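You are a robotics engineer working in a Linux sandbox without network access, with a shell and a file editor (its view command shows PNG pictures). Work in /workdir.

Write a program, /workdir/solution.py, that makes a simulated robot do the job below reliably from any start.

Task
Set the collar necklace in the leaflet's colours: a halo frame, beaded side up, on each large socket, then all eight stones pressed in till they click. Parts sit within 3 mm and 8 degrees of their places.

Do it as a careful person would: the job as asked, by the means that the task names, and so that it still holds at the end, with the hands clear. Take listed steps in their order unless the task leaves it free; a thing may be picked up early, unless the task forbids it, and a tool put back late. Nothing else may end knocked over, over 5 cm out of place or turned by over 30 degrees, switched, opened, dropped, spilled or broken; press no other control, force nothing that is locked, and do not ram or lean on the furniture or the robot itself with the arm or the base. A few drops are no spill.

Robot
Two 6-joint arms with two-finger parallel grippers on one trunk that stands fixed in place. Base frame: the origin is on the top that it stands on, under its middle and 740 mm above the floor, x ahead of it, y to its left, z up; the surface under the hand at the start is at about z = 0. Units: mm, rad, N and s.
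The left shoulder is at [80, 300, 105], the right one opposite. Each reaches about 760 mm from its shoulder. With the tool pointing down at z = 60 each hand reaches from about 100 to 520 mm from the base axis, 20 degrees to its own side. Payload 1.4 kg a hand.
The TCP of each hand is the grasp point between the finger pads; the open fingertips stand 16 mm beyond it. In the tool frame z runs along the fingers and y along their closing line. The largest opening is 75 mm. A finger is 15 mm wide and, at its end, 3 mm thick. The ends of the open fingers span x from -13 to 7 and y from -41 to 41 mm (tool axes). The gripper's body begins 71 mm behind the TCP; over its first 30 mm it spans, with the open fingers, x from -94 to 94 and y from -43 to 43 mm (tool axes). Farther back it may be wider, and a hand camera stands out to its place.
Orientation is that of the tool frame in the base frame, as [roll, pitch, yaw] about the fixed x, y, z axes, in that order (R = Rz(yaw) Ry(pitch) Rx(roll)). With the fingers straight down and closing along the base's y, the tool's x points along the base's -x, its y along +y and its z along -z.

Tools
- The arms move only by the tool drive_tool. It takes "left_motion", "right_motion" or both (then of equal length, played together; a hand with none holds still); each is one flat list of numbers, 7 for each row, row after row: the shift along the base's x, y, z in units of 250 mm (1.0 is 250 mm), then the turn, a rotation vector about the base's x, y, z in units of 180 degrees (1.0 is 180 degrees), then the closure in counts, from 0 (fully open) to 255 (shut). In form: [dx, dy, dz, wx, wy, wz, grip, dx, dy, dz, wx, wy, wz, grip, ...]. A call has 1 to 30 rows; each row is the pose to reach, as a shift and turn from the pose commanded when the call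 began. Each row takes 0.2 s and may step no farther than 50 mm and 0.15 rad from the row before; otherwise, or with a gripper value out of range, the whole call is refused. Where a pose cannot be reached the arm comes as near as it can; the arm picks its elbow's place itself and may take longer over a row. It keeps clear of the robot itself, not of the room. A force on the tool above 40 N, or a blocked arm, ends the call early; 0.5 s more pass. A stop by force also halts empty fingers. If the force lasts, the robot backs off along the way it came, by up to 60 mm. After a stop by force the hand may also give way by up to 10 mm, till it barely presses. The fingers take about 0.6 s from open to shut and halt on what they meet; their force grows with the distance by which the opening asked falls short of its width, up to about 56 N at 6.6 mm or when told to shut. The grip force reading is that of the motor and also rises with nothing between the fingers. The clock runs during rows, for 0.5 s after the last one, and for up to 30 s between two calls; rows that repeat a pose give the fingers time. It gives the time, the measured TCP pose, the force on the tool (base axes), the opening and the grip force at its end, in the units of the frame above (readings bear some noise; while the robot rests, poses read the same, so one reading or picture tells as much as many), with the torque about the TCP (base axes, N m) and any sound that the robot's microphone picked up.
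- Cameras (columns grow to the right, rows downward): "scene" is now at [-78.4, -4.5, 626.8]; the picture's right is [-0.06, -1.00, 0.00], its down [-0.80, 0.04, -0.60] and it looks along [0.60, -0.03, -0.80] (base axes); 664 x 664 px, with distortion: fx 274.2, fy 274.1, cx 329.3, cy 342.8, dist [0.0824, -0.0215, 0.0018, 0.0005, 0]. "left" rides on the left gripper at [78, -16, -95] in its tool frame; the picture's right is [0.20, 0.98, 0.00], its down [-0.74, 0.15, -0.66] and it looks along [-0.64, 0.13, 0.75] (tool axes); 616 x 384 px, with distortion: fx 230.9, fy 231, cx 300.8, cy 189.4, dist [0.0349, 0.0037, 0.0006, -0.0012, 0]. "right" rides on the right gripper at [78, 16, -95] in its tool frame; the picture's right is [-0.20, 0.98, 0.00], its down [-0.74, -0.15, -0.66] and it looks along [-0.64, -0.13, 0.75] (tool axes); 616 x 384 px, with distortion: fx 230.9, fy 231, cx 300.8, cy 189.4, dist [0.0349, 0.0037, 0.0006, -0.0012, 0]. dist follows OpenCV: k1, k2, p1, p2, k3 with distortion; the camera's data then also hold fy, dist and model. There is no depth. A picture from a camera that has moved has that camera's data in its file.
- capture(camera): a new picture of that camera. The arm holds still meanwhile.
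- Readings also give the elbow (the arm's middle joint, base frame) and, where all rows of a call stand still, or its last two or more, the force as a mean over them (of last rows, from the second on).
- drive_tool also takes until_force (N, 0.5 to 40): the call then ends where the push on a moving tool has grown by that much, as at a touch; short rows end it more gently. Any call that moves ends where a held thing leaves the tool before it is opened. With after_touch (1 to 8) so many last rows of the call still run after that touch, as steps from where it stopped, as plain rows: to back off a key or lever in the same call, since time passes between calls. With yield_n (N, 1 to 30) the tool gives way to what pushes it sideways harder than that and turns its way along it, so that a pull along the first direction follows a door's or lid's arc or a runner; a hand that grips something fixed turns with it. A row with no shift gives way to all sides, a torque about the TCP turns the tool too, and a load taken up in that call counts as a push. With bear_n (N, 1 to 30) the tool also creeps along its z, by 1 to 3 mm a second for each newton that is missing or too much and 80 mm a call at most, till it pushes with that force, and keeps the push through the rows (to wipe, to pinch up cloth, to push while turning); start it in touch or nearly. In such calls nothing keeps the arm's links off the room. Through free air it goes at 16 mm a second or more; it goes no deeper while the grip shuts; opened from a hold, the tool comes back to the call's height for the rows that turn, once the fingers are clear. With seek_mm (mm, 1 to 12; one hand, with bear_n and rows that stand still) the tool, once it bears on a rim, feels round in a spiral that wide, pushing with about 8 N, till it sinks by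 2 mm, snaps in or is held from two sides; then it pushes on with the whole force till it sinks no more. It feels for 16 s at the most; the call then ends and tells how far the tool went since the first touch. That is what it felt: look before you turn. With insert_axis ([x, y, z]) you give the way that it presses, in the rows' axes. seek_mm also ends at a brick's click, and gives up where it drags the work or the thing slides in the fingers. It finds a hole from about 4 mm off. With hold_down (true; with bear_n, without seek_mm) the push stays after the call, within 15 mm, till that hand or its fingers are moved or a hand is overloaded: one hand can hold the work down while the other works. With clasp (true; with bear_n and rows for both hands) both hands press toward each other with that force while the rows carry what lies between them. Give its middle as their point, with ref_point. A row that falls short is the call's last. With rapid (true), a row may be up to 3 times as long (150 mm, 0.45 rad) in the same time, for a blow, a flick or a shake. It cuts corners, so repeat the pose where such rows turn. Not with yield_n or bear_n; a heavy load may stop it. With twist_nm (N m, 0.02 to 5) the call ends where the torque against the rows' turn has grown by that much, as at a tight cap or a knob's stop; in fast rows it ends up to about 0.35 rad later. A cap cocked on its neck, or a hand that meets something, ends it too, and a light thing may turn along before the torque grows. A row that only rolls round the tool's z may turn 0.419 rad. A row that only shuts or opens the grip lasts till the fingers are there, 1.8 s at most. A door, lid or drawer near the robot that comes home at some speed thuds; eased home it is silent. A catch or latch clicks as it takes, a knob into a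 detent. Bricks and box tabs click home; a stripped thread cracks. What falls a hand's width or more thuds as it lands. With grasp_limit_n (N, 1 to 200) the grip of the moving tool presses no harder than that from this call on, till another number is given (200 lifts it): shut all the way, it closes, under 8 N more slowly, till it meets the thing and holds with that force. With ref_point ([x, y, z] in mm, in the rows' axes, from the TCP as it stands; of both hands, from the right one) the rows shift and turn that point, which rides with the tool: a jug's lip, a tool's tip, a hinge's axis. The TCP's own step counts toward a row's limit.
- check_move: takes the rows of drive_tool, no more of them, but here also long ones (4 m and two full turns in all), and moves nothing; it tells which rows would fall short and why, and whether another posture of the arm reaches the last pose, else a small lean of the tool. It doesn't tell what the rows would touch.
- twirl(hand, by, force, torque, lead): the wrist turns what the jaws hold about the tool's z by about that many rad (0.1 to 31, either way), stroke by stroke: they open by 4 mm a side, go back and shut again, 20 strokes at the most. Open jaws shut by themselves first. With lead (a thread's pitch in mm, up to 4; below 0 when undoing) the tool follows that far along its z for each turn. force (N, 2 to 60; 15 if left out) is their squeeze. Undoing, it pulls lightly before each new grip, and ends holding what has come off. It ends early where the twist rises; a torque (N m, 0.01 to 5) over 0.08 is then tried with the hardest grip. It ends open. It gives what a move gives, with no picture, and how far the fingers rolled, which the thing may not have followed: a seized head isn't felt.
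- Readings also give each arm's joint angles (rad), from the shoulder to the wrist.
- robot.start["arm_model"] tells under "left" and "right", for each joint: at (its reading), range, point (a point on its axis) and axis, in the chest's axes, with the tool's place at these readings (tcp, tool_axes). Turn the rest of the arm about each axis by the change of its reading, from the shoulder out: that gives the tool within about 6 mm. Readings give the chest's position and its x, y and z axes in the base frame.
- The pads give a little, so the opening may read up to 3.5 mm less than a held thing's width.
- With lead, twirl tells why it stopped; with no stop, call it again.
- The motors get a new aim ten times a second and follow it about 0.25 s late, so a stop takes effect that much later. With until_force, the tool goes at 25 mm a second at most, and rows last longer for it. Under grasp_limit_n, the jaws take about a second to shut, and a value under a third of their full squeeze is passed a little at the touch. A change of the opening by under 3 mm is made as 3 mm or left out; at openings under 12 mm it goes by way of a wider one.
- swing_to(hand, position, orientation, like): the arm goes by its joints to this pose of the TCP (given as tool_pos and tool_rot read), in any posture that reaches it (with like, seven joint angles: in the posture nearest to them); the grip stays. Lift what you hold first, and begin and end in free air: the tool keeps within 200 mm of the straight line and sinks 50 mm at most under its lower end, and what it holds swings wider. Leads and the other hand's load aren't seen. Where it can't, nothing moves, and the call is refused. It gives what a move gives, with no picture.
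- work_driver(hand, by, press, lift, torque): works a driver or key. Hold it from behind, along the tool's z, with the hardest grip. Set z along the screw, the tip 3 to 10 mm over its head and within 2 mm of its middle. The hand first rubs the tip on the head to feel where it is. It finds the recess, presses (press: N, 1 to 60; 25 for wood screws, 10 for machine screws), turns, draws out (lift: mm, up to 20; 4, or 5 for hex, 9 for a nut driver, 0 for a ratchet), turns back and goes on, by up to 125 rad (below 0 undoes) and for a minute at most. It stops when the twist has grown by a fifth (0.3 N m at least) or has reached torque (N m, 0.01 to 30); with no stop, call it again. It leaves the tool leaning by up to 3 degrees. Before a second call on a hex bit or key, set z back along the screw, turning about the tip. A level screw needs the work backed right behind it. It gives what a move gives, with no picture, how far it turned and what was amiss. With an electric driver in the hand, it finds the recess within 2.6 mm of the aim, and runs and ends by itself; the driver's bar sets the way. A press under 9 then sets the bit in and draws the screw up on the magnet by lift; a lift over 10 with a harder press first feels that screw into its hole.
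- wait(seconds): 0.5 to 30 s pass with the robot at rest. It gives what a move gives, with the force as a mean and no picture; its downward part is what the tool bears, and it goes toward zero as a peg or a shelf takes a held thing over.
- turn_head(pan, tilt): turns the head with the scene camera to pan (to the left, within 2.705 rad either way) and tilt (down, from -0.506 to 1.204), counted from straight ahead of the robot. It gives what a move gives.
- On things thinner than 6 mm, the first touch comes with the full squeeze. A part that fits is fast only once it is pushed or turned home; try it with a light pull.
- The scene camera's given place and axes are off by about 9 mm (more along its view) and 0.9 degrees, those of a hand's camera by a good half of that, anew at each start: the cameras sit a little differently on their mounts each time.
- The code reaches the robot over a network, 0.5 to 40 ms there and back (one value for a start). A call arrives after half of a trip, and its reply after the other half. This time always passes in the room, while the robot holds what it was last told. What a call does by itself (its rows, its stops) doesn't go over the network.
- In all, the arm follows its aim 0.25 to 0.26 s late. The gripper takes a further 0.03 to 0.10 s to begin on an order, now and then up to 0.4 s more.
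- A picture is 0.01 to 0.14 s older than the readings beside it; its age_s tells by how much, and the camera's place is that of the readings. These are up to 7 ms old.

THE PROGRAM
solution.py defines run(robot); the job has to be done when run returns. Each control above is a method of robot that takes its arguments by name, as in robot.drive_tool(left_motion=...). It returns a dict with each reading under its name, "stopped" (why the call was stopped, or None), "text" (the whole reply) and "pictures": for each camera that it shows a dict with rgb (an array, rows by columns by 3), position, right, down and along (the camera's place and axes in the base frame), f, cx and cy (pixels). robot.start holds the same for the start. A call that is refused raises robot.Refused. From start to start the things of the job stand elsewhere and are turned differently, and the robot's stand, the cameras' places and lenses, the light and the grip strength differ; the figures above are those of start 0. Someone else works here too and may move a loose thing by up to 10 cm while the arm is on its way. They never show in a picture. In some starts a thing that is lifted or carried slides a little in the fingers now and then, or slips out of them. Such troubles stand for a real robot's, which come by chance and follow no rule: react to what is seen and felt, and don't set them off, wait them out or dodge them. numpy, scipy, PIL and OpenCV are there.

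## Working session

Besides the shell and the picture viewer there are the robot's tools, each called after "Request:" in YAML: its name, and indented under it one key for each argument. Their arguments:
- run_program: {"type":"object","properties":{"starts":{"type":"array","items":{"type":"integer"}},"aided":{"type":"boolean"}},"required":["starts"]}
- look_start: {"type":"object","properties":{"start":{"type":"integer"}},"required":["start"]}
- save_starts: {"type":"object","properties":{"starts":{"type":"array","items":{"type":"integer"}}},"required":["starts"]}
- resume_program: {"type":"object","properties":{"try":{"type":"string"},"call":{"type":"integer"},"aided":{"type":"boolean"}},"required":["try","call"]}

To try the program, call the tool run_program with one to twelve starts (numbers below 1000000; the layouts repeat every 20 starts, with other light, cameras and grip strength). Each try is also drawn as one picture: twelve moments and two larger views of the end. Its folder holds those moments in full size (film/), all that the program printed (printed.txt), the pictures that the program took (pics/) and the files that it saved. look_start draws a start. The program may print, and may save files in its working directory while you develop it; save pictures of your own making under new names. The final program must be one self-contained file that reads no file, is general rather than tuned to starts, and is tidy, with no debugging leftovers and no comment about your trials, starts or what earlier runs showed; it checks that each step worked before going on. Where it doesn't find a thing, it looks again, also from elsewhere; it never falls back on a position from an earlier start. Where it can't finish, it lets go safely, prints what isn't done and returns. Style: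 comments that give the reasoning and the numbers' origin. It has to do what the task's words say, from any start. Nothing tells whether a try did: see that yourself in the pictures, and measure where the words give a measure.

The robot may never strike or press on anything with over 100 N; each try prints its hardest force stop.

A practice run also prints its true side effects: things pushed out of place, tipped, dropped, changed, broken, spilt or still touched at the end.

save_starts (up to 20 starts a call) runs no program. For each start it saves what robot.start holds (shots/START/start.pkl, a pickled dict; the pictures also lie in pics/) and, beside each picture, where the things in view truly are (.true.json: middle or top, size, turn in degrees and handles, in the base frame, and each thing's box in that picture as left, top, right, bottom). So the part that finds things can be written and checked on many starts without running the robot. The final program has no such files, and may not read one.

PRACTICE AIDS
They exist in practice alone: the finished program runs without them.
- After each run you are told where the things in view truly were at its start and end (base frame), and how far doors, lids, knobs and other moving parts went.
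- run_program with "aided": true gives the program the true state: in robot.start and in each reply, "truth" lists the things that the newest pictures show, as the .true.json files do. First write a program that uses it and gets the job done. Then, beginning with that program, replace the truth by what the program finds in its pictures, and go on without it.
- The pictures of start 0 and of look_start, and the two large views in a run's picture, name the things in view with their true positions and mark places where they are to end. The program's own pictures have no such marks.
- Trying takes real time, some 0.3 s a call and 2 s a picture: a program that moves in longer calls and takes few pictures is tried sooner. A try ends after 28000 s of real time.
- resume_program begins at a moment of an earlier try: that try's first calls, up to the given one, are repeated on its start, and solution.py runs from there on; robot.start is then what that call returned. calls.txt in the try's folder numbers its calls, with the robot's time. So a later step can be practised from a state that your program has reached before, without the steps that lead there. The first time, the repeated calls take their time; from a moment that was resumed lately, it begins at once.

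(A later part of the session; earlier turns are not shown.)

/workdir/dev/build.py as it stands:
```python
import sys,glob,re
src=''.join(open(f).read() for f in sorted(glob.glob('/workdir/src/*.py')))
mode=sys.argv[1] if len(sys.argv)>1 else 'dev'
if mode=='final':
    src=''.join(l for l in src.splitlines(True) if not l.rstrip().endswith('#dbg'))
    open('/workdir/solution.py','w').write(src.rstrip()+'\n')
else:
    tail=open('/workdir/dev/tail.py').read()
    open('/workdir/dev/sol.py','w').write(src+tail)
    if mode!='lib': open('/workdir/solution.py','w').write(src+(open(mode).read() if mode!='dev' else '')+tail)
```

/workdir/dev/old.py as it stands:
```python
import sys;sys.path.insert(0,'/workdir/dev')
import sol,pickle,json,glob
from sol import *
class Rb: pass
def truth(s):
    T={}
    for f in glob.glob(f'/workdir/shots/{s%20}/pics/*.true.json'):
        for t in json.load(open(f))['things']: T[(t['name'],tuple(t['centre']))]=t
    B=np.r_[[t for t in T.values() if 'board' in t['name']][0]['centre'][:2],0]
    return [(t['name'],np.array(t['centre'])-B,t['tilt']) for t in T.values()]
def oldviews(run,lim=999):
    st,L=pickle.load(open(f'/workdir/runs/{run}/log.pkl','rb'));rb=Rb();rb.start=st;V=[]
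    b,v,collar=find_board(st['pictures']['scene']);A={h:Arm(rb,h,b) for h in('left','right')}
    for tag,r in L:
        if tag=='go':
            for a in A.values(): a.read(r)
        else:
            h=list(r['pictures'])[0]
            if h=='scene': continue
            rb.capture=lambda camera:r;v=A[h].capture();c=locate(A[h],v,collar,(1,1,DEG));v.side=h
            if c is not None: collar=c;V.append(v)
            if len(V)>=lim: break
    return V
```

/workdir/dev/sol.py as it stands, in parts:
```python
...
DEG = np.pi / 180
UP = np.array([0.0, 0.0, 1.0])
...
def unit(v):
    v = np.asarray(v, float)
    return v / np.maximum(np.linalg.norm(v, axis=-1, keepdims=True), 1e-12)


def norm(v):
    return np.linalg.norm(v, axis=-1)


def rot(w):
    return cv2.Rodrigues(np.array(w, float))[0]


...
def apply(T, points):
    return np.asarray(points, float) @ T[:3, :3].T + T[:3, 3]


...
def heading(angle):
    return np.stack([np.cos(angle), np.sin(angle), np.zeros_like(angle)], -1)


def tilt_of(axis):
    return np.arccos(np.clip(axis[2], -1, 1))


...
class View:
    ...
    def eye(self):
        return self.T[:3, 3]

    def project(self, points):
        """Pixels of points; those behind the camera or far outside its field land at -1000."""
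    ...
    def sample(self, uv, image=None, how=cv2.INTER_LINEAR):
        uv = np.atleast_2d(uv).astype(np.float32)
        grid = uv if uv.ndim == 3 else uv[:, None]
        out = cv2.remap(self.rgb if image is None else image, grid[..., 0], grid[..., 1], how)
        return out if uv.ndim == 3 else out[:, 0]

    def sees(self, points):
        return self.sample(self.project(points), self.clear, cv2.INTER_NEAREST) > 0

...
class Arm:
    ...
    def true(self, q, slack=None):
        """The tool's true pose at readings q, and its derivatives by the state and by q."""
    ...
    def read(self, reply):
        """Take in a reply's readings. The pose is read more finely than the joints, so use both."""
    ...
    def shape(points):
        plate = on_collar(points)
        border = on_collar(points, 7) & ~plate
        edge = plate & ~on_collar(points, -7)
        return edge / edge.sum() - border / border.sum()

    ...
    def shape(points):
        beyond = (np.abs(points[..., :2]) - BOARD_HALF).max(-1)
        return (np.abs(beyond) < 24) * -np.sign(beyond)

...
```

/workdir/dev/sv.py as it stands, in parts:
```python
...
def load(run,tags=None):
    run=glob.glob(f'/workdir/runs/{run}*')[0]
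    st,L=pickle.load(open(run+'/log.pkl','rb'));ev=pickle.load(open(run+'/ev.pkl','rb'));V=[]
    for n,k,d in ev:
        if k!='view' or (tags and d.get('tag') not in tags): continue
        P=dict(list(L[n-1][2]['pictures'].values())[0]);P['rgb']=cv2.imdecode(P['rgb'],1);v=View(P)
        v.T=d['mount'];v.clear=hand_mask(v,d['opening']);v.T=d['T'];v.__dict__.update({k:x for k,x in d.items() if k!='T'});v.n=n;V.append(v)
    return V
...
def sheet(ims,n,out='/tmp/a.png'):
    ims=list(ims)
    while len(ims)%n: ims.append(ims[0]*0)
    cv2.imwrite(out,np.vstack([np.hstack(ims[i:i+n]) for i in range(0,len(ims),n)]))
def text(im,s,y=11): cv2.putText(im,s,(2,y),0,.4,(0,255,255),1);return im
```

View /tmp/a.png

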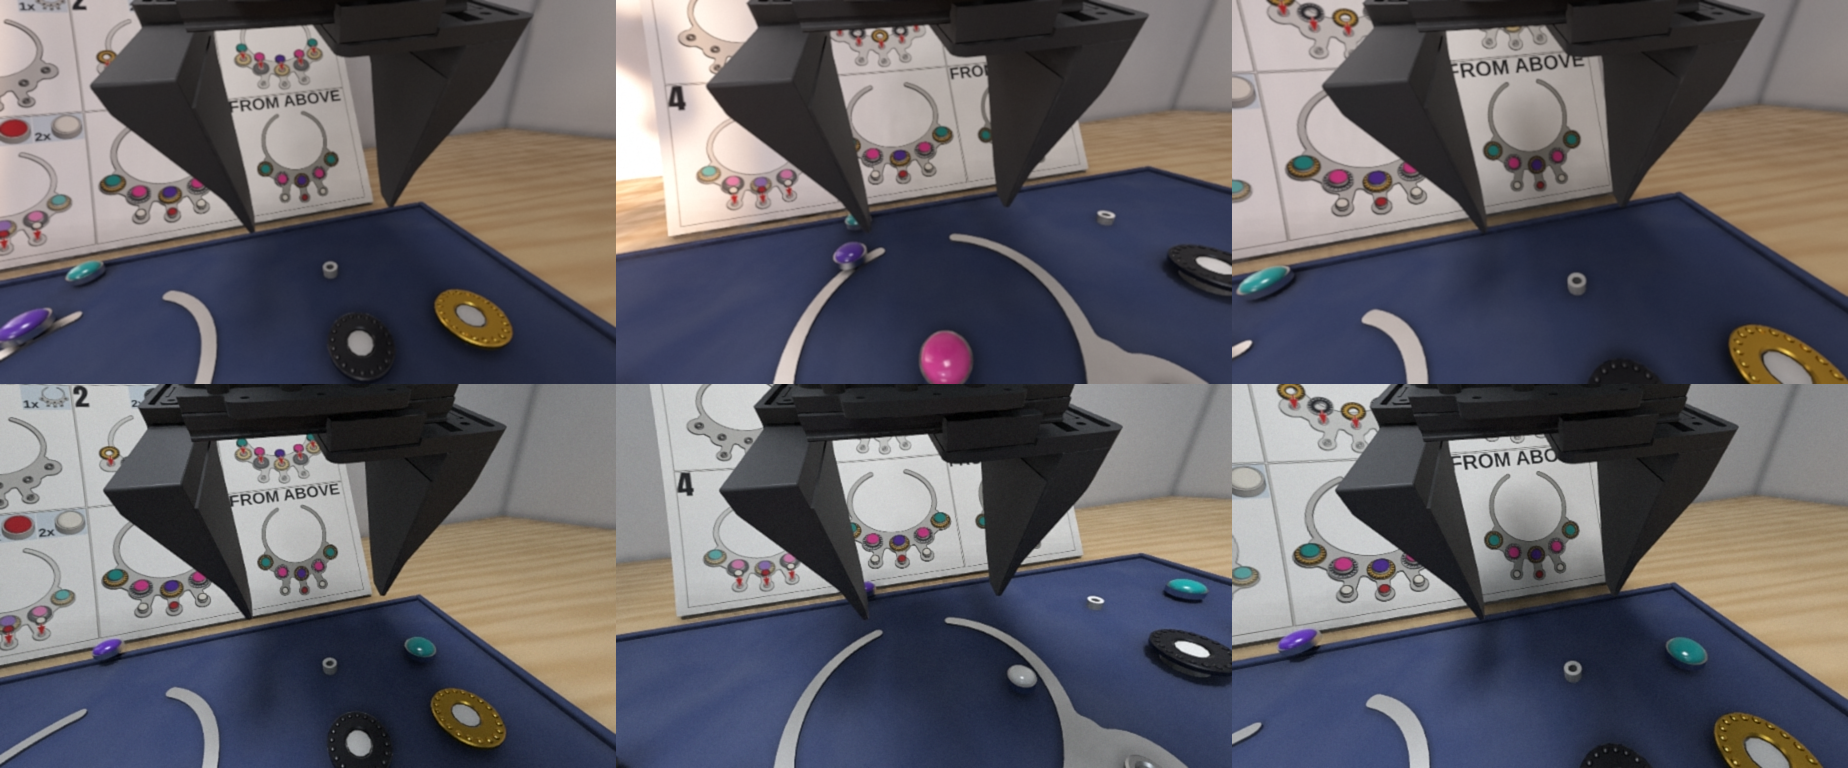

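```bash
cd /workdir && python3 - <<'E'
import json,glob
for s in (0,16):
    T={}
    for f in glob.glob(f'/workdir/shots/{s}/pics/*.true.json'):
        for t in json.load(open(f))['things']: T[(t['name'],tuple(t['centre']))]=t
    for t in list(T.values())[:(20 if s==16 else 0)]: print({k:v for k,v in t.items() if k not in('box',)})
E
cat > src/45_parts.py <<'E'

# ------------------------------------------------------- measuring the parts

@dataclass(frozen=True)
class Shape:
    """A round part. Its origin is the middle of its rim's top face."""
    name: str
    radius: float
    rim: float            # height of the rim that the fingers take
    inner: float          # radius of a stone's dome or a frame's hole
    dome: float           # height over the origin
    foot: float           # depth under the origin: a stone's stud, a frame's underside
    stud: float           # the stud's radius


FRAME = Shape("frame", 14.5, 2.4, 6.0, 0.0, 2.4, 0.0)
LARGE = Shape("large stone", 10.0, 5.0, 8.8, 4.0, 9.0, 2.6)
MINI = Shape("mini stone", 6.5, 5.0, 5.6, 3.3, 8.8, 1.8)

# The kit's colours as log(R / G) and log(B / G), which shade leaves alone.
PALETTE = {"teal": (-1.5, -0.05), "pink": (1.15, 0.7), "purple": (0.6, 1.3), "red": (1.5, 0.15),
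           "white": (0.0, 0.0), "gold": (0.27, -1.0), "black": (0.0, 0.05)}
MAT, WOOD = (-0.15, 0.45), (0.2, -0.33)


def chroma(rgb):
    level = np.log(np.maximum(rgb, 0) + 8)
    return level[..., [0, 2]] - level[..., 1:2]


def likeness(rgb, colour):
    """1 where rgb has that strong colour, falling to 0 halfway to grey or 30 degrees off its hue."""
    c, hue = chroma(rgb), np.array(PALETTE[colour])
    along, across = c @ unit(hue), np.abs(c @ unit([-hue[1], hue[0]]))
    return np.clip((along - 1.5 * across) / norm(hue) * 2.2 - 0.45, 0, 1)


@dataclass(eq=False)
class Part:
    shape: Shape
    colour: str           # None while a stone lies on its face
    centre: np.ndarray
    axis: np.ndarray
    score: float = 0.0
    views: list = field(default_factory=list)

    def __str__(self):
        return f"{self.colour or 'overturned'} {self.shape.name}"


class Patch:
    """What a view shows round a point, squarely and in mm, ready to score outlines on."""
    HALF, PITCH = 24.0, 0.3

    def __init__(self, view, middle):
        self.eye, self.range = view.eye, norm(middle - view.eye)
        self.ahead = unit(middle - view.eye)
        side = unit(np.cross(self.ahead, view.T[:3, 1]))
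        self.plane = np.array([side, np.cross(self.ahead, side)])
        span = np.arange(-self.HALF, self.HALF, self.PITCH)
        uv = view.project(middle + np.stack(np.meshgrid(span, span), -1) @ self.plane)
        self.rgb = np.maximum(view.sample(uv, how=cv2.INTER_CUBIC), 0)
        self.clear = view.sample(uv, view.clear, cv2.INTER_NEAREST).astype(np.float32)
        self.pixel = self.range / view.focal[0]          # mm
        self.maps = {}

    def slopes(self, colour, blur):
        """The picture's gradient tensor, the gradient of its likeness to colour, and where it is clear."""
        if (colour, blur) not in self.maps:
            def gradient(image, width):
                soft = cv2.GaussianBlur(image.astype(np.float32), (0, 0), width / self.PITCH)
                return np.array(np.gradient(soft, axis=(1, 0))) / self.PITCH

            gx, gy = gradient(np.log(self.rgb + 12), 0.4 * self.pixel) * self.pixel
            tensor = np.stack([gx * gx, gx * gy, gy * gy], -1).mean(2)
            # Faint and glaring edges should count alike: 5 % a pixel gives half of the full score.
            size = np.sqrt(tensor[..., :1] + tensor[..., 2:])
            tensor = cv2.GaussianBlur(tensor / (size + 0.05) ** 2, (0, 0), max(blur, 0.05) / self.PITCH)
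            width = np.hypot(blur, 0.6 * self.pixel)
            like = likeness(self.rgb, colour) if colour else 0 * self.clear
            self.maps[colour, blur] = tensor, np.dstack([*gradient(like, width) * 2.5 * width, self.clear])
        return self.maps[colour, blur]

    def outline(self, shape, centres, axes, count=20):
        """For many poses at once: the part's edges as points, normals and visible lengths.

        Each edge is an ellipse, drawn with y along the part's axis. The first is the dome's.
        """
        sight = centres - self.eye
        scale = self.range / (sight @ self.ahead)
        cos = -(axes * unit(sight)).sum(1)[:, None]
        sin, flat = np.sqrt(np.maximum(1 - cos ** 2, 0)), np.abs(cos)
        ey = unit((axes + cos * unit(sight)) @ self.plane.T + 1e-6)
        ex = ey[:, ::-1] * [1, -1]
        angle = (np.arange(count) + 0.5) * 2 * np.pi / count
        c, s = np.cos(angle), np.sin(angle)
        above, upper = cos > 0, s > 0
        bulge = np.hypot(shape.inner * cos, shape.dome * sin)
        rings = [(shape.inner, np.where(upper, bulge, shape.inner * flat), 0),
                 (shape.radius, shape.radius * flat, 0),
                 (shape.radius, shape.radius * flat, -shape.rim * sin),
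                 (shape.stud, shape.stud * flat, -shape.foot * sin)]
        x, y, nx, ny = (np.stack(np.broadcast_arrays(*column, cos), 1)[:, :-1] for column in
                        zip(*[(a * c, b * s + shift, b * c, a * s + 1e-6) for a, b, shift in rings]))
        length = np.hypot(nx, ny)

        def within(k, a, b, shift):
            return (x[:, k] / a) ** 2 + ((y[:, k] - shift) / np.maximum(b, 1e-3)) ** 2 < 1

        seen = np.stack([above | upper & ~within(0, *rings[1]),
                         np.where(above, ~(upper & within(1, shape.inner, bulge, 0)), upper),
                         ~above | ~upper,
                         ~above | ~upper & ~within(3, *rings[2])], 1)
        ex, ey = ex[:, None, None], ey[:, None, None]
        points = (sight @ self.plane.T)[:, None, None] + x[..., None] * ex + y[..., None] * ey
        normals = (nx[..., None] * ex + ny[..., None] * ey) / length[..., None]
        return points * scale[:, None, None, None], normals, length * seen / (count * shape.radius)

    def score(self, shape, colour, centres, axes, blur=0.0):
        """How well the edges bear out each pose: about 1 for a perfect ring, under 0 for none."""
        points, normals, weights = self.outline(shape, centres, axes)
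        grid = ((points + self.HALF) / self.PITCH).astype(np.float32).reshape(len(centres), -1, 2)
        tensor, (gx, gy, clear) = (
            np.moveaxis(cv2.remap(image, grid, None, cv2.INTER_LINEAR).reshape(*weights.shape, 3), -1, 0)
            for image in self.slopes(colour, blur))
        nx, ny = np.moveaxis(normals, -1, 0)
        edge = np.sqrt(np.maximum(tensor[0] * nx * nx + 2 * tensor[1] * nx * ny + tensor[2] * ny * ny, 0)) - 0.4
        if colour:
            # The colour ends at a stone's dome, or at both rims of a frame.
            fall = -(gx * nx + gy * ny)
            edge[:, 0] += 1.5 * (fall[:, 0] * (-1 if shape is FRAME else 1) - 0.3)
        return (edge * weights * clear).sum((1, 2))


def fit_part(part, patches, shift, turn, rounds=7):
    """Refine a part's pose on the patches by drawing ever closer samples round the best ones.

    shift (mm, by axis) and turn (rad) say how far off the pose may be.
    """
    rng = np.random.default_rng(0)
    colour = part.colour if part.colour not in ("white", "black") else None
    weights = np.array([patch.pixel for patch in patches]) ** -1.0
    weights /= weights.sum()
    across = np.linalg.svd(part.axis[None])[2][1:]
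    doubt = np.r_[np.broadcast_to(shift, 3), turn, turn] + 1e-6
    mean, root = np.zeros(5), np.diag(doubt)

    def judge(samples, blur):
        axes = Rotation.from_rotvec(samples[:, 3:] @ across).apply(part.axis)
        # Turn about the part's middle, whose place the pictures tell best.
        centres = part.centre + samples[:, :3] + (axes - part.axis) * part.shape.rim / 3
        score = sum(w * patch.score(part.shape, colour, centres, axes, blur) for w, patch in zip(weights, patches))
        return score, centres, axes

    for _ in range(rounds):
        samples = mean + rng.normal(size=(160, 5)) @ root.T
        blur = 1.0 if norm(root[:3].ravel()) > 1.6 else 0.0
        score = judge(samples, blur)[0] - 0.004 * ((samples / doubt) ** 2).sum(1)
        best = samples[np.argsort(-score)[:20]]
        mean = best[:12].mean(0)
        root = np.linalg.cholesky(np.cov(best.T) + 0.12 * root @ root.T)
    score, centres, axes = judge(mean[None], 0.0)
    return Part(part.shape, part.colour, centres[0], axes[0], score[0], part.views)
E
python3 dev/build.py lib; cat >> dev/sv.py <<'E'
def show(patch,part,size=200,half=17):
    k=size/2/half;g=((np.arange(size)/k-half+patch.HALF)/patch.PITCH).astype(np.float32);X,Y=np.meshgrid(g,g)
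    im=np.clip(cv2.remap(patch.rgb,X,Y,cv2.INTER_LINEAR),0,255).astype(np.uint8)[...,::-1].copy()
    if part is not None:
        p,n,w=patch.outline(part.shape,part.centre[None],part.axis[None],28)
        for r,col in enumerate([(0,255,255),(0,0,255),(0,255,0),(255,255,0)]):
            for q in p[0,r][w[0,r]>1e-4]: cv2.circle(im,tuple(np.round((q+half)*k*8).astype(int).tolist()),5,col,-1,cv2.LINE_AA,3)
    return im
def shape_of(n): return FRAME if 'frame' in n else MINI if 'mini' in n else LARGE
E
cat > /tmp/g.py <<'E'
import sys,time;sys.path.insert(0,'/workdir/dev')
from sv import *
o=[]
for s in (110,115,116,117,118,119):
    V=load(f'009_start{s}')
    for n,c,t in truth(s):
        if 'snap' in n:
            W=sorted([v for v in V if v.sees(c+np.array([[0,0,0],[8,0,0],[-8,0,0],[0,8,0],[0,-8,0]])).all()],key=lambda v:norm(v.eye-c))[:5]
            t0=time.time();P=[Patch(v,c) for v in W];sh=shape_of(n);col=n.split()[0]
            r=[fit_part(Part(sh,col if a>0 else None,c+[1.5,-1.5,1.5*a],a*UP),P,2.5,.45,9) for a in (1,-1)];p=max(r,key=lambda p:p.score)
            print(s,n[:8],t,'tilt %.0f'%(tilt_of(p.axis)/DEG),p.centre-c-p.axis*(2.5 if sh is LARGE else 2.75),'sc %.2f %.2f'%(r[0].score,r[1].score),len(W),'%.2f'%(time.time()-t0)) if t>3 or col=='white' or tilt_of(p.axis)>5*DEG else 0
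            if t>20 and (col=='white' or t>50): o+=[text(show(P[k],p),f'{s} {n[:5]} {t}') for k in range(3)]
sheet(o,9)
E
python3 /tmp/g.py
```

```text
{'name': 'gold halo frame', 'centre': [387.0, -17.0, 17.0], 'size': [30.0, 30.0, 3.0], 'yaw': -90.0, 'tilt': 0, 'foot_top_z': [15.0, 18.0]}
{'name': 'black halo frame', 'centre': [387.0, 39.0, 17.0], 'size': [30.0, 30.0, 3.0], 'yaw': -90.0, 'tilt': 0, 'foot_top_z': [15.0, 18.0]}
{'name': 'gold halo frame', 'centre': [387.0, -343.0, 17.0], 'size': [30.0, 30.0, 3.0], 'yaw': -90.0, 'tilt': 0, 'foot_top_z': [15.0, 18.0]}
{'name': 'black halo frame', 'centre': [387.0, -287.0, 17.0], 'size': [30.0, 30.0, 3.0], 'yaw': -90.0, 'tilt': 0, 'foot_top_z': [15.0, 18.0]}
{'name': 'gold halo frame', 'centre': [331.0, 39.0, 17.0], 'size': [30.0, 30.0, 3.0], 'yaw': -90.0, 'tilt': 0, 'foot_top_z': [15.0, 18.0]}
{'name': 'teal snap stone', 'centre': [476.0, -286.0, 15.0], 'size': [20.0, 20.0, 13.0], 'yaw': -8.0, 'tilt': 0, 'foot_top_z': [8.0, 21.0]}
{'name': 'pink snap stone', 'centre': [444.0, -22.0, 15.0], 'size': [20.0, 20.0, 13.0], 'yaw': -151.0, 'tilt': 0, 'foot_top_z': [8.0, 21.0]}
{'name': 'purple snap stone', 'centre': [427.0, -236.0, 15.0], 'size': [20.0, 20.0, 13.0], 'yaw': -18.0, 'tilt': 0, 'foot_top_z': [8.0, 21.0]}
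{'name': 'pink snap stone', 'centre': [274.0, -37.0, 15.0], 'size': [20.0, 20.0, 13.0], 'yaw': 178.0, 'tilt': 0, 'foot_top_z': [8.0, 21.0]}
{'name': 'teal snap stone', 'centre': [211.0, -244.0, 7.0], 'size': [20.0, 20.0, 13.0], 'yaw': -71.0, 'tilt': 0, 'foot_top_z': [0.0, 13.0]}
{'name': 'white mini snap', 'centre': [260.0, -117.0, 14.0], 'size': [13.0, 13.0, 11.0], 'yaw': -112.0, 'tilt': 171, 'foot_top_z': [6.0, 21.0]}
{'name': 'red mini snap', 'centre': [305.0, -31.0, 14.0], 'size': [13.0, 13.0, 11.0], 'yaw': -115.0, 'tilt': 171, 'foot_top_z': [6.0, 21.0]}
{'name': 'white mini snap', 'centre': [495.0, -117.0, 14.0], 'size': [13.0, 13.0, 11.0], 'yaw': -63.0, 'tilt': 0, 'foot_top_z': [8.0, 20.0]}
{'name': 'necklace project board', 'centre': [367.0, -152.0, 9.0], 'size': [500.0, 290.0, 18.0], 'yaw': -90.0, 'tilt': 0, 'foot_top_z': [0.0, 18.0]}
{'name': 'collar necklace', 'centre': [363.0, -152.0, 11.0], 'size': [167.0, 188.0, 6.0], 'yaw': -90.0, 'tilt': 0, 'foot_top_z': [8.0, 14.0]}
{'name': 'necklace leaflet', 'centre': [637.0, -152.0, 133.0], 'size': [420.0, 193.0, 265.0], 'yaw': -90.0, 'tilt': 0, 'foot_top_z': [0.0, 265.0]}
110 pink sna 0 tilt 8 [ 0.45  0.27 -0.84] sc 1.20 0.53 5 0.19
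110 white mi 35 tilt 15 [0.21 0.66 0.7 ] sc 0.76 0.59 3 0.10
110 white mi 54 tilt 24 [ 0.9  -2.07 -2.14] sc 0.37 0.18 5 0.16
115 pink sna 160 tilt 161 [-0.46  0.23 -0.1 ] sc 0.28 0.54 5 0.20
115 teal sna 0 tilt 7 [ 0.06  0.81 -1.1 ] sc 0.64 0.47 4 0.16
115 white mi 0 tilt 8 [0.26 0.18 0.74] sc 0.95 0.60 5 0.16
115 white mi 0 tilt 3 [ 0.83 -0.33 -0.28] sc 0.75 0.46 5 0.16
116 pink sna 0 tilt 6 [ 0.65  0.17 -1.01] sc 1.25 0.55 5 0.20
116 white mi 171 tilt 6 [-0.05 -0.06 -0.7 ] sc 0.83 0.58 5 0.16
116 red mini 171 tilt 173 [ 0.21 -0.31  0.17] sc 0.49 0.62 5 0.20
116 white mi 0 tilt 10 [ 0.91 -0.01  0.34] sc 0.85 0.60 5 0.16
117 pink sna 9 tilt 8 [ 0.21 -0.53  0.17] sc 1.26 0.53 5 0.19
117 teal sna 0 tilt 6 [-0.34 -0.13 -0.47] sc 1.19 0.54 5 0.19
117 white mi 29 tilt 25 [-0.66  0.05  0.82] sc 0.66 0.49 5 0.16
117 red mini 35 tilt 39 [ 0.41 -0.4   0.78] sc 1.05 0.53 4 0.16
118 teal sna 31 tilt 29 [ 0.68 -0.23 -0.94] sc 0.93 0.47 5 0.21
118 pink sna 0 tilt 10 [ 0.58  0.13 -0.37] sc 1.03 0.43 5 0.21
118 purple s 23 tilt 21 [-0.56 -0.23 -0.23] sc 0.83 0.44 5 0.20
118 pink sna 51 tilt 55 [ 0.66 -0.46  0.92] sc 0.95 0.49 5 0.20
118 teal sna 23 tilt 7 [-0.11 -0.16 -0.97] sc 0.96 0.49 5 0.20
118 white mi 0 tilt 4 [0.07 0.75 0.96] sc 0.65 0.39 5 0.16
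118 red mini 0 tilt 11 [-0.89 -0.24  0.09] sc 0.84 0.56 5 0.20
119 pink sna 44 tilt 39 [ 0.9  -0.72 -0.4 ] sc 1.48 0.70 5 0.20
119 pink sna 24 tilt 26 [-0.06 -0.56 -0.46] sc 1.36 0.50 5 0.20
119 teal sna 0 tilt 9 [-0.11  0.05 -0.89] sc 0.98 0.62 2 0.08
119 white mi 0 tilt 63 [ 0.56 -2.72  2.8 ] sc 0.51 0.49 1 0.04
119 white mi 0 tilt 7 [ 0.57 -0.22  0.39] sc 0.82 0.54 5 0.17
```

View /tmp/a.png

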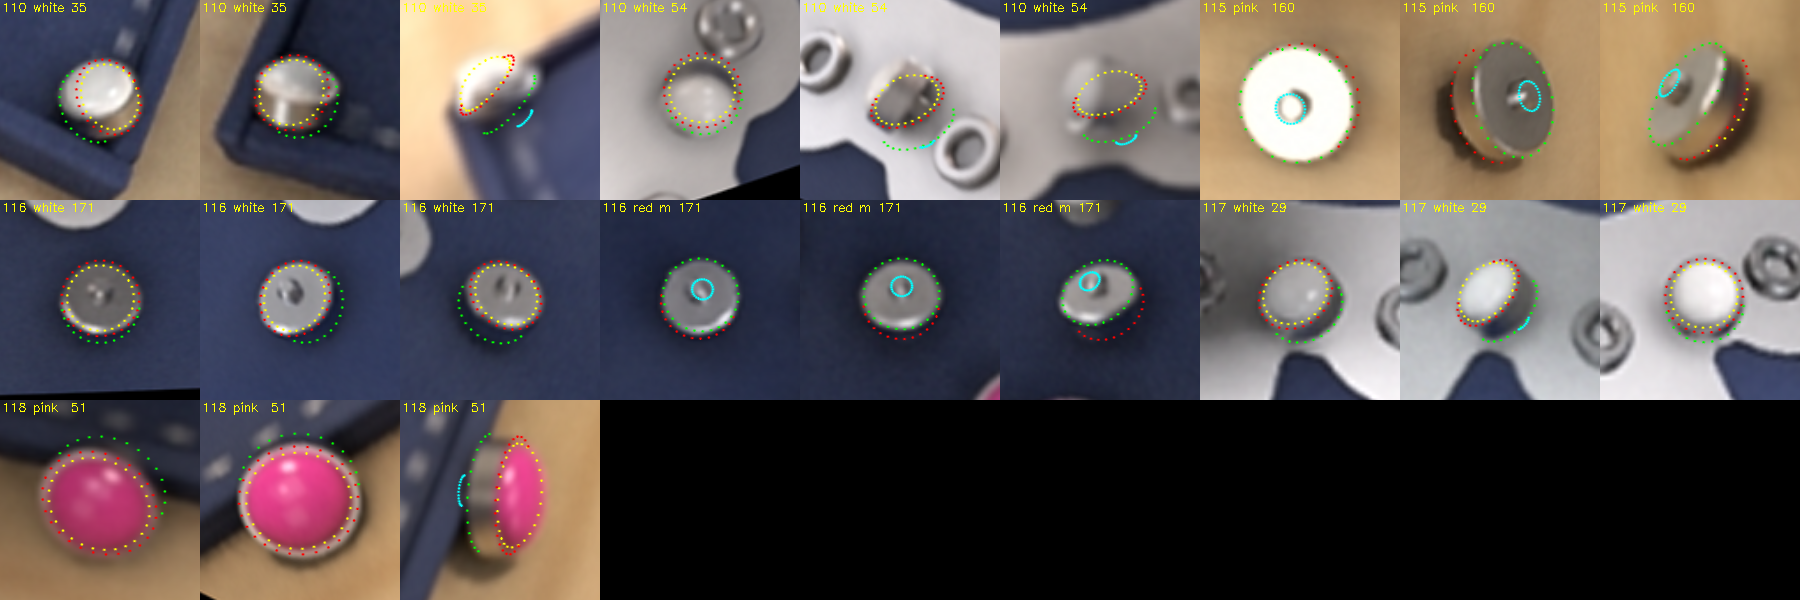

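```bash
cd /workdir && python3 - <<'E'
s=open('src/45_parts.py').read()
i=s.index('class Patch:')
s=s[:i]+'''class Patch:
    """What a view shows round a point, squarely and in mm, ready to score outlines on."""
    HALF, PITCH = 24.0, 0.3

    def __init__(self, view, middle):
        self.eye, self.range = view.eye, norm(middle - view.eye)
        self.ahead = unit(middle - view.eye)
        side = unit(np.cross(self.ahead, view.T[:3, 1]))
        self.plane = np.array([side, np.cross(self.ahead, side)])
        span = np.arange(-self.HALF, self.HALF, self.PITCH)
        uv = view.project(middle + np.stack(np.meshgrid(span, span), -1) @ self.plane)
        self.rgb = np.maximum(view.sample(uv, how=cv2.INTER_CUBIC), 0)
        self.clear = view.sample(uv, view.clear, cv2.INTER_NEAREST).astype(np.float32)
        self.pixel = self.range / view.focal[0]          # mm
        self.maps = {}

    def soften(self, image, width):
        return cv2.GaussianBlur(image.astype(np.float32), (0, 0), max(width, 0.05) / self.PITCH)

    def slopes(self, colour, blur):
        """The picture's gradient tensor, the gradient of its likeness to colour, and where it is clear."""
        if (colour, blur) not in self.maps:
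            gx, gy = np.gradient(self.soften(np.log(self.rgb + 12), 0.4 * self.pixel),
                                 self.PITCH / self.pixel, axis=(1, 0))
            tensor = np.stack([gx * gx, gx * gy, gy * gy], -1).mean(2)
            # Faint and glaring edges should count alike: 4 % a pixel gives half of the full score.
            peak = self.soften(cv2.dilate(tensor[..., 0] + tensor[..., 2], np.ones((7, 7))), 0.6)
            tensor = self.soften(tensor / (peak + 0.04 ** 2)[..., None], blur)
            width = np.hypot(blur, 0.6 * self.pixel)
            like = self.soften(likeness(self.rgb, colour), width) if colour else 0 * self.clear
            fall = np.gradient(-2.5 * width * like, self.PITCH, axis=(1, 0))
            self.maps[colour, blur] = tensor, np.dstack([*fall, self.clear]).astype(np.float32)
        return self.maps[colour, blur]

    def outline(self, shape, coloured, centres, axes, count=20):
        """For many poses at once: the part's rings as points, normals and visible lengths.

        The rings are the dome's (or hole's) edge, the rim's upper and lower edge, the stud, and one
        inside the dome. Each shows as an ellipse, drawn with y along the part's axis.
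        """
        sight = centres - self.eye
        scale = self.range / (sight @ self.ahead)
        cos = -(axes * unit(sight)).sum(1)[:, None]
        sin, flat = np.sqrt(np.maximum(1 - cos ** 2, 0)), np.abs(cos)
        ey = unit((axes + cos * unit(sight)) @ self.plane.T + 1e-6)
        ex = ey[:, ::-1] * [1, -1]
        angle = (np.arange(count) + 0.5) * 2 * np.pi / count
        c, s = np.cos(angle), np.sin(angle)
        above, upper = cos > 0, s > 0
        bulge = np.hypot(shape.inner * cos, shape.dome * sin)
        rings = [(shape.inner, np.where(upper, bulge, shape.inner * flat), 0),
                 (shape.radius, shape.radius * flat, 0),
                 (shape.radius, shape.radius * flat, -shape.rim * sin),
                 (shape.stud, shape.stud, (1.5 - shape.foot) * sin),
                 (2.0, 2.0 * flat, 0.5 * shape.dome * sin)]
        x, y, nx, ny = (np.stack(np.broadcast_arrays(*column, cos), 1)[:, :-1] for column in
                        zip(*[(a * c, b * s + shift, b * c, a * s + 1e-6) for a, b, shift in rings]))
        length = np.hypot(nx, ny)

        def within(k, a, b, shift):
            return (x[:, k] / a) ** 2 + ((y[:, k] - shift) / np.maximum(b, 1e-3)) ** 2 < 1

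        # A white dome's edge runs into its bezel's, so it counts only where it stands out.
        seen = [above & (coloured or shape is FRAME) | upper & ~within(0, *rings[1]),
                np.where(above, ~(upper & within(1, shape.inner, bulge, 0)), upper),
                ~above | ~upper,
                ~above | ~upper & ~within(3, *rings[2]),
                above & (shape is not FRAME)]
        ex, ey = ex[:, None, None], ey[:, None, None]
        points = (sight @ self.plane.T)[:, None, None] + x[..., None] * ex + y[..., None] * ey
        normals = (nx[..., None] * ex + ny[..., None] * ey) / length[..., None]
        weights = length * np.stack(np.broadcast_arrays(*seen), 1) / (count * shape.radius)
        return points * scale[:, None, None, None], normals, weights

    def score(self, shape, colour, centres, axes, blur=0.0):
        """How well the edges bear out each pose: about 0.7 for each clear ring, under 0 for none."""
        points, normals, weights = self.outline(shape, bool(colour), centres, axes)
        grid = ((points + self.HALF) / self.PITCH).astype(np.float32).reshape(len(centres), -1, 2)
        (xx, xy, yy), (gx, gy, clear) = (
            np.moveaxis(cv2.remap(image, grid, None, cv2.INTER_LINEAR).reshape(*weights.shape, 3), -1, 0)
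            for image in self.slopes(colour, blur))
        nx, ny = np.moveaxis(normals, -1, 0)
        edge = xx * nx * nx + 2 * xy * nx * ny + yy * ny * ny - 0.22
        # A stud glints in all directions, and a white dome is smooth.
        edge[:, 3:] = ((xx + yy)[:, 3:] - 0.3) * np.array([[2.0], [0.0 if colour else -2.0]])
        if colour:
            edge[:, 0] = 2 * ((gx * nx + gy * ny)[:, 0] * (-1 if shape is FRAME else 1) - 0.25)
        return (edge * weights * clear).sum((1, 2))


def fit_part(part, patches, shift, turn, rounds=12):
    """Refine a part's pose on the patches by drawing ever closer samples round the best ones.

    shift (mm, by axis) and turn (rad) say how far off the pose may be.
    """
    rng = np.random.default_rng(0)
    colour = part.colour if part.colour not in ("white", "black") else None
    weights = np.array([patch.pixel for patch in patches]) ** -1.0
    weights /= weights.sum()
    across = np.linalg.svd(part.axis[None])[2][1:]
    doubt = np.r_[np.broadcast_to(shift, 3), turn, turn] + 1e-6
    mean, root = np.zeros(5), np.diag(doubt)

    def judge(samples, blur):
        axes = Rotation.from_rotvec(samples[:, 3:] @ across).apply(part.axis)
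        # Turn about the part's middle, whose place the pictures tell best.
        centres = part.centre + samples[:, :3] + (axes - part.axis) * part.shape.rim / 3
        score = sum(w * patch.score(part.shape, colour, centres, axes, blur) for w, patch in zip(weights, patches))
        return score, centres, axes

    for _ in range(rounds):
        draws = rng.normal(size=(60, 5)) @ root.T
        samples = mean + np.r_[draws, -draws]
        blur = 0.9 if norm(root[:3].ravel()) > 2.2 else 0.0
        score = judge(samples, blur)[0] - 0.003 * ((samples / doubt) ** 2).sum(1)
        best = samples[np.argsort(-score)[:16]]
        # The spread is taken about the old mean, so that it stays wide while the mean still moves.
        root = np.linalg.cholesky(0.7 * (best - mean).T @ (best - mean) / 16 + 0.1 * root @ root.T)
        mean = best[:10].mean(0)
    score, centres, axes = judge(mean[None], 0.0)
    return Part(part.shape, part.colour, centres[0], axes[0], score[0], part.views)
'''
s=s.replace('5.6, 3.3, 8.8','5.7, 2.6, 8.8').replace('"frame", 14.5, 2.4, 6.0, 0.0, 2.4','"frame", 15.0, 2.4, 6.0, 0.0, 2.4')
open('src/45_parts.py','w').write(s)
s=open('dev/sv.py').read()
s=s.replace("patch.outline(part.shape,part.centre","patch.outline(part.shape,part.colour not in(None,'white','black'),part.centre")
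open('dev/sv.py','w').write(s)
E
python3 dev/build.py lib; cat > /tmp/g.py <<'E'
import sys,time;sys.path.insert(0,'/workdir/dev')
from sv import *
o=[];E=[]
for s in (110,115,116,117,118,119):
    V=load(f'009_start{s}')
    for n,c,t in truth(s):
        if 'snap' in n:
            W=sorted([v for v in V if v.sees(c+np.array([[0,0,0],[8,0,0],[-8,0,0],[0,8,0],[0,-8,0]])).all()],key=lambda v:norm(v.eye-c))[:5]
            t0=time.time();P=[Patch(v,c) for v in W];sh=shape_of(n);col=n.split()[0]
            A=[UP,-UP]+[rot(heading(np.array(a))*.7)@UP for a in np.arange(5)*1.257]
            r=[fit_part(Part(sh,col if a[2]>0 else None,c+[1.,-1.,0]+2.5*a,a),P,2.,.3) for a in A];p=max(r,key=lambda p:p.score)
            e=p.centre-c-p.axis*(2.5 if sh is LARGE else 3.1)
            print(s,n[:8],t,'tilt %.0f'%(tilt_of(p.axis)/DEG),e,np.array([q.score for q in r]),len(W),'%.2f'%(time.time()-t0)) if t>3 or col=='white' or tilt_of(p.axis)>5*DEG else 0
            if t>20 and (col=='white' or t>50): o+=[text(show(P[k],p),f'{s} {n[:5]} {t}') for k in range(3)]
sheet(o,9)
E
python3 /tmp/g.py
```

```text
110 teal sna 0 tilt 176 [ 0.77 -0.83 -0.64] [0.37 0.39 0.37 0.37 0.37 0.37 0.37] 5 0.58
110 pink sna 0 tilt 6 [ 0.35  0.11 -0.78] [1.02 0.39 1.02 1.02 1.02 1.02 1.02] 5 0.58
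110 white mi 35 tilt 34 [0.06 0.89 0.85] [0.49 0.23 0.52 0.52 0.49 0.49 0.44] 3 0.33
110 white mi 54 tilt 13 [ 0.79 -2.12 -2.05] [0.22 0.12 0.18 0.18 0.21 0.18 0.17] 5 0.56
115 teal sna 3 tilt 6 [-0.27  0.19 -0.51] [0.6  0.33 0.6  0.6  0.6  0.6  0.6 ] 5 0.59
115 pink sna 160 tilt 169 [-0.07  1.25 -3.6 ] [-0.1   0.42 -0.18 -0.12 -0.11 -0.12 -0.17] 5 0.60
115 teal sna 0 tilt 174 [ 0.2   0.36 -0.71] [0.4  0.42 0.4  0.4  0.37 0.3  0.29] 4 0.47
115 white mi 0 tilt 8 [0.03 0.27 0.51] [0.57 0.38 0.56 0.48 0.47 0.56 0.57] 5 0.51
115 red mini 0 tilt 10 [0.03 0.31 0.13] [0.43 0.35 0.43 0.41 0.4  0.4  0.43] 4 0.46
115 white mi 0 tilt 4 [ 0.63 -0.37 -0.42] [0.44 0.26 0.44 0.44 0.42 0.44 0.44] 5 0.54
116 teal sna 0 tilt 9 [ 0.2   0.43 -1.95] [0.52 0.39 0.53 0.52 0.51 0.53 0.51] 5 0.57
116 white mi 171 tilt 4 [-0.4  -0.14 -0.92] [0.45 0.37 0.45 0.34 0.42 0.45 0.39] 5 0.52
116 red mini 171 tilt 174 [-0.    0.08  0.34] [ 0.1   0.42  0.15  0.39  0.37  0.1  -0.14] 5 0.57
116 white mi 0 tilt 5 [ 0.59 -0.09  0.04] [0.6  0.41 0.6  0.6  0.6  0.6  0.6 ] 5 0.52
117 pink sna 9 tilt 10 [ 0.22 -0.24  0.03] [1.   0.37 1.   1.   1.   1.   1.  ] 5 0.57
117 teal sna 0 tilt 9 [-0.7  -0.05 -0.23] [0.8  0.36 0.8  0.8  0.8  0.8  0.8 ] 5 0.57
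117 white mi 29 tilt 26 [-0.43 -0.2   0.7 ] [0.48 0.23 0.33 0.47 0.47 0.48 0.38] 5 0.52
117 red mini 35 tilt 36 [ 0.62 -0.25  0.62] [0.64 0.3  0.62 0.64 0.63 0.64 0.64] 4 0.46
118 teal sna 31 tilt 31 [ 0.69 -0.16 -0.97] [0.7  0.3  0.64 0.71 0.71 0.71 0.71] 5 0.57
118 pink sna 0 tilt 8 [ 0.53  0.04 -0.39] [0.92 0.46 0.92 0.35 0.92 0.92 0.92] 5 0.56
118 purple s 23 tilt 21 [-0.62 -0.37 -0.16] [0.68 0.28 0.68 0.68 0.68 0.68 0.68] 5 0.57
118 pink sna 51 tilt 56 [ 0.87 -0.57  1.32] [0.41 0.35 0.41 0.33 0.72 0.73 0.73] 5 0.57
118 teal sna 23 tilt 5 [-0.14 -0.13 -1.01] [0.62 0.42 0.62 0.62 0.62 0.62 0.62] 5 0.57
118 white mi 0 tilt 5 [0.1  0.67 0.32] [0.41 0.31 0.41 0.41 0.3  0.41 0.41] 5 0.52
118 red mini 0 tilt 15 [-0.52  0.26 -1.19] [0.51 0.42 0.51 0.51 0.39 0.4  0.51] 5 0.57
119 pink sna 44 tilt 49 [ 1.   -0.65 -0.09] [0.95 0.37 0.95 0.77 0.95 0.95 0.95] 5 0.55
119 pink sna 24 tilt 27 [-0.03 -0.57 -0.49] [0.97 0.2  0.96 0.96 0.96 0.97 0.97] 5 0.55
119 teal sna 0 tilt 14 [-0.21 -0.18 -1.09] [0.47 0.43 0.29 0.28 0.44 0.31 0.29] 2 0.23
119 white mi 0 tilt 5 [-0.01  0.44  1.12] [0.55 0.42 0.39 0.31 0.45 0.45 0.45] 1 0.11
119 red mini 0 tilt 16 [-0.53 -0.19  0.26] [0.6  0.27 0.6  0.6  0.6  0.5  0.6 ] 5 0.56
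119 white mi 0 tilt 2 [ 0.44 -0.2  -0.09] [0.46 0.29 0.46 0.45 0.46 0.46 0.46] 5 0.51
```

View /tmp/a.png

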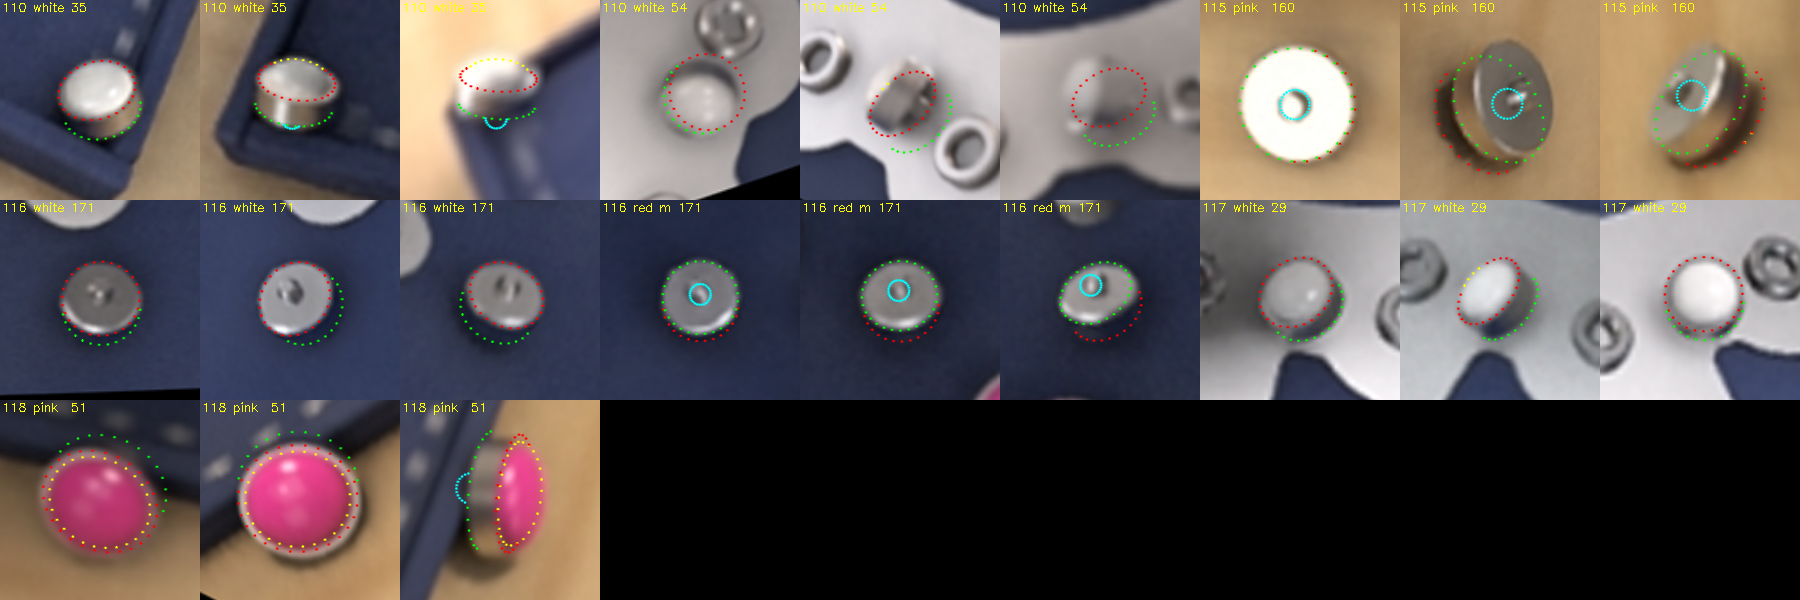

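```bash
cd /workdir && python3 - <<'E'
s=open('src/45_parts.py').read()
s=s.replace('''            like = self.soften(likeness(self.rgb, colour), width) if colour else 0 * self.clear
''','''            like = self.soften(self.tint(colour), np.hypot(blur, 0.3 * self.pixel)) if colour else 0 * self.clear
''')
s=s.replace('''    def slopes(self''','''    def tint(self, colour):
        """The share of that colour in each pixel. Blur mixes evenly, so its edge stays in place."""
        like = likeness(self.rgb, colour)
        own = (self.rgb * like[..., None] ** 3).sum((0, 1)) / ((like ** 3).sum() + 1e-3)
        channel = own - own.mean()
        share = np.clip(self.rgb @ channel / (channel @ channel + 100), 0, 1.0)
        return share * self.soften(cv2.dilate(like, np.ones((9, 9))), 0.3)

    def slopes(self''')
open('src/45_parts.py','w').write(s)
E
python3 dev/build.py lib; cat > /tmp/cal.py <<'E'
import sys,time;sys.path.insert(0,'/workdir/dev')
from sv import *
from dataclasses import replace
from scipy.optimize import minimize
D={'L':[],'R':[],'W':[],'F':[],'B':[]}
for s in (110,115,116,117,118,119):
    V=load(f'009_start{s}')
    for n,c,t in truth(s):
        if ('snap' in n or 'frame' in n) and t==0:
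            sh=shape_of(n);col=n.split()[0];g=min((0,8,10.3,12),key=lambda g:abs(g+6.4-c[2]));c=np.r_[c[:2],17.4 if sh is FRAME else g+sh.foot]
            W=sorted([v for v in V if norm(v.eye-c)<200 and v.sees(c+np.array([[0,0,0],[8,0,0],[-8,0,0],[0,8,0],[0,-8,0]])).all()],key=lambda v:norm(v.eye-c))[:4]
            if len(W)<3 or g==0: continue
            P=[Patch(v,c) for v in W];p=fit_part(Part(sh,col,c,UP),P,(1,1,0),0)
            D['L' if sh is LARGE else {'red':'R','white':'W','gold':'F','black':'B'}[col]].append((p,P))
for k,L in D.items():
    sh=L[0][0].shape
    def f(x):
        q=replace(sh,radius=x[0],rim=x[1],inner=x[2],dome=x[3]);F=sol.FRAME
        if sh is FRAME: sol.FRAME=q
        r=-np.mean([pt.score(q,p.colour if k in'LRF' else None,(p.centre+[0,0,x[4]])[None],UP[None])[0] for p,P in L for pt in P]);sol.FRAME=F;return r
    x0=np.array([sh.radius,sh.rim,sh.inner,sh.dome,0]);r=minimize(f,x0,method='Nelder-Mead',options=dict(initial_simplex=np.r_[[x0],x0+.4*np.eye(5)],xatol=.02,fatol=1e-3))
    print(k,len(L),x0,-f(x0),r.x,-r.fun)
o=[]
for k in 'LRWFB':
    for p,P in D[k][:3]: o+=[show(pt,p,200,17 if k in 'FB' else 12) for pt in P[:3]]
sheet(o,9)
E
python3 /tmp/cal.py
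```

```text
L 8 [10.   5.   8.8  4.   0. ] 0.6809062798874069 [10.21  4.26  8.85  4.47 -0.23] 0.7474677628353775Traceback (most recent call last):
  File "/tmp/cal.py", line 16, in <module>
    sh=L[0][0].shape
       ~^^^
IndexError: list index out of range
```

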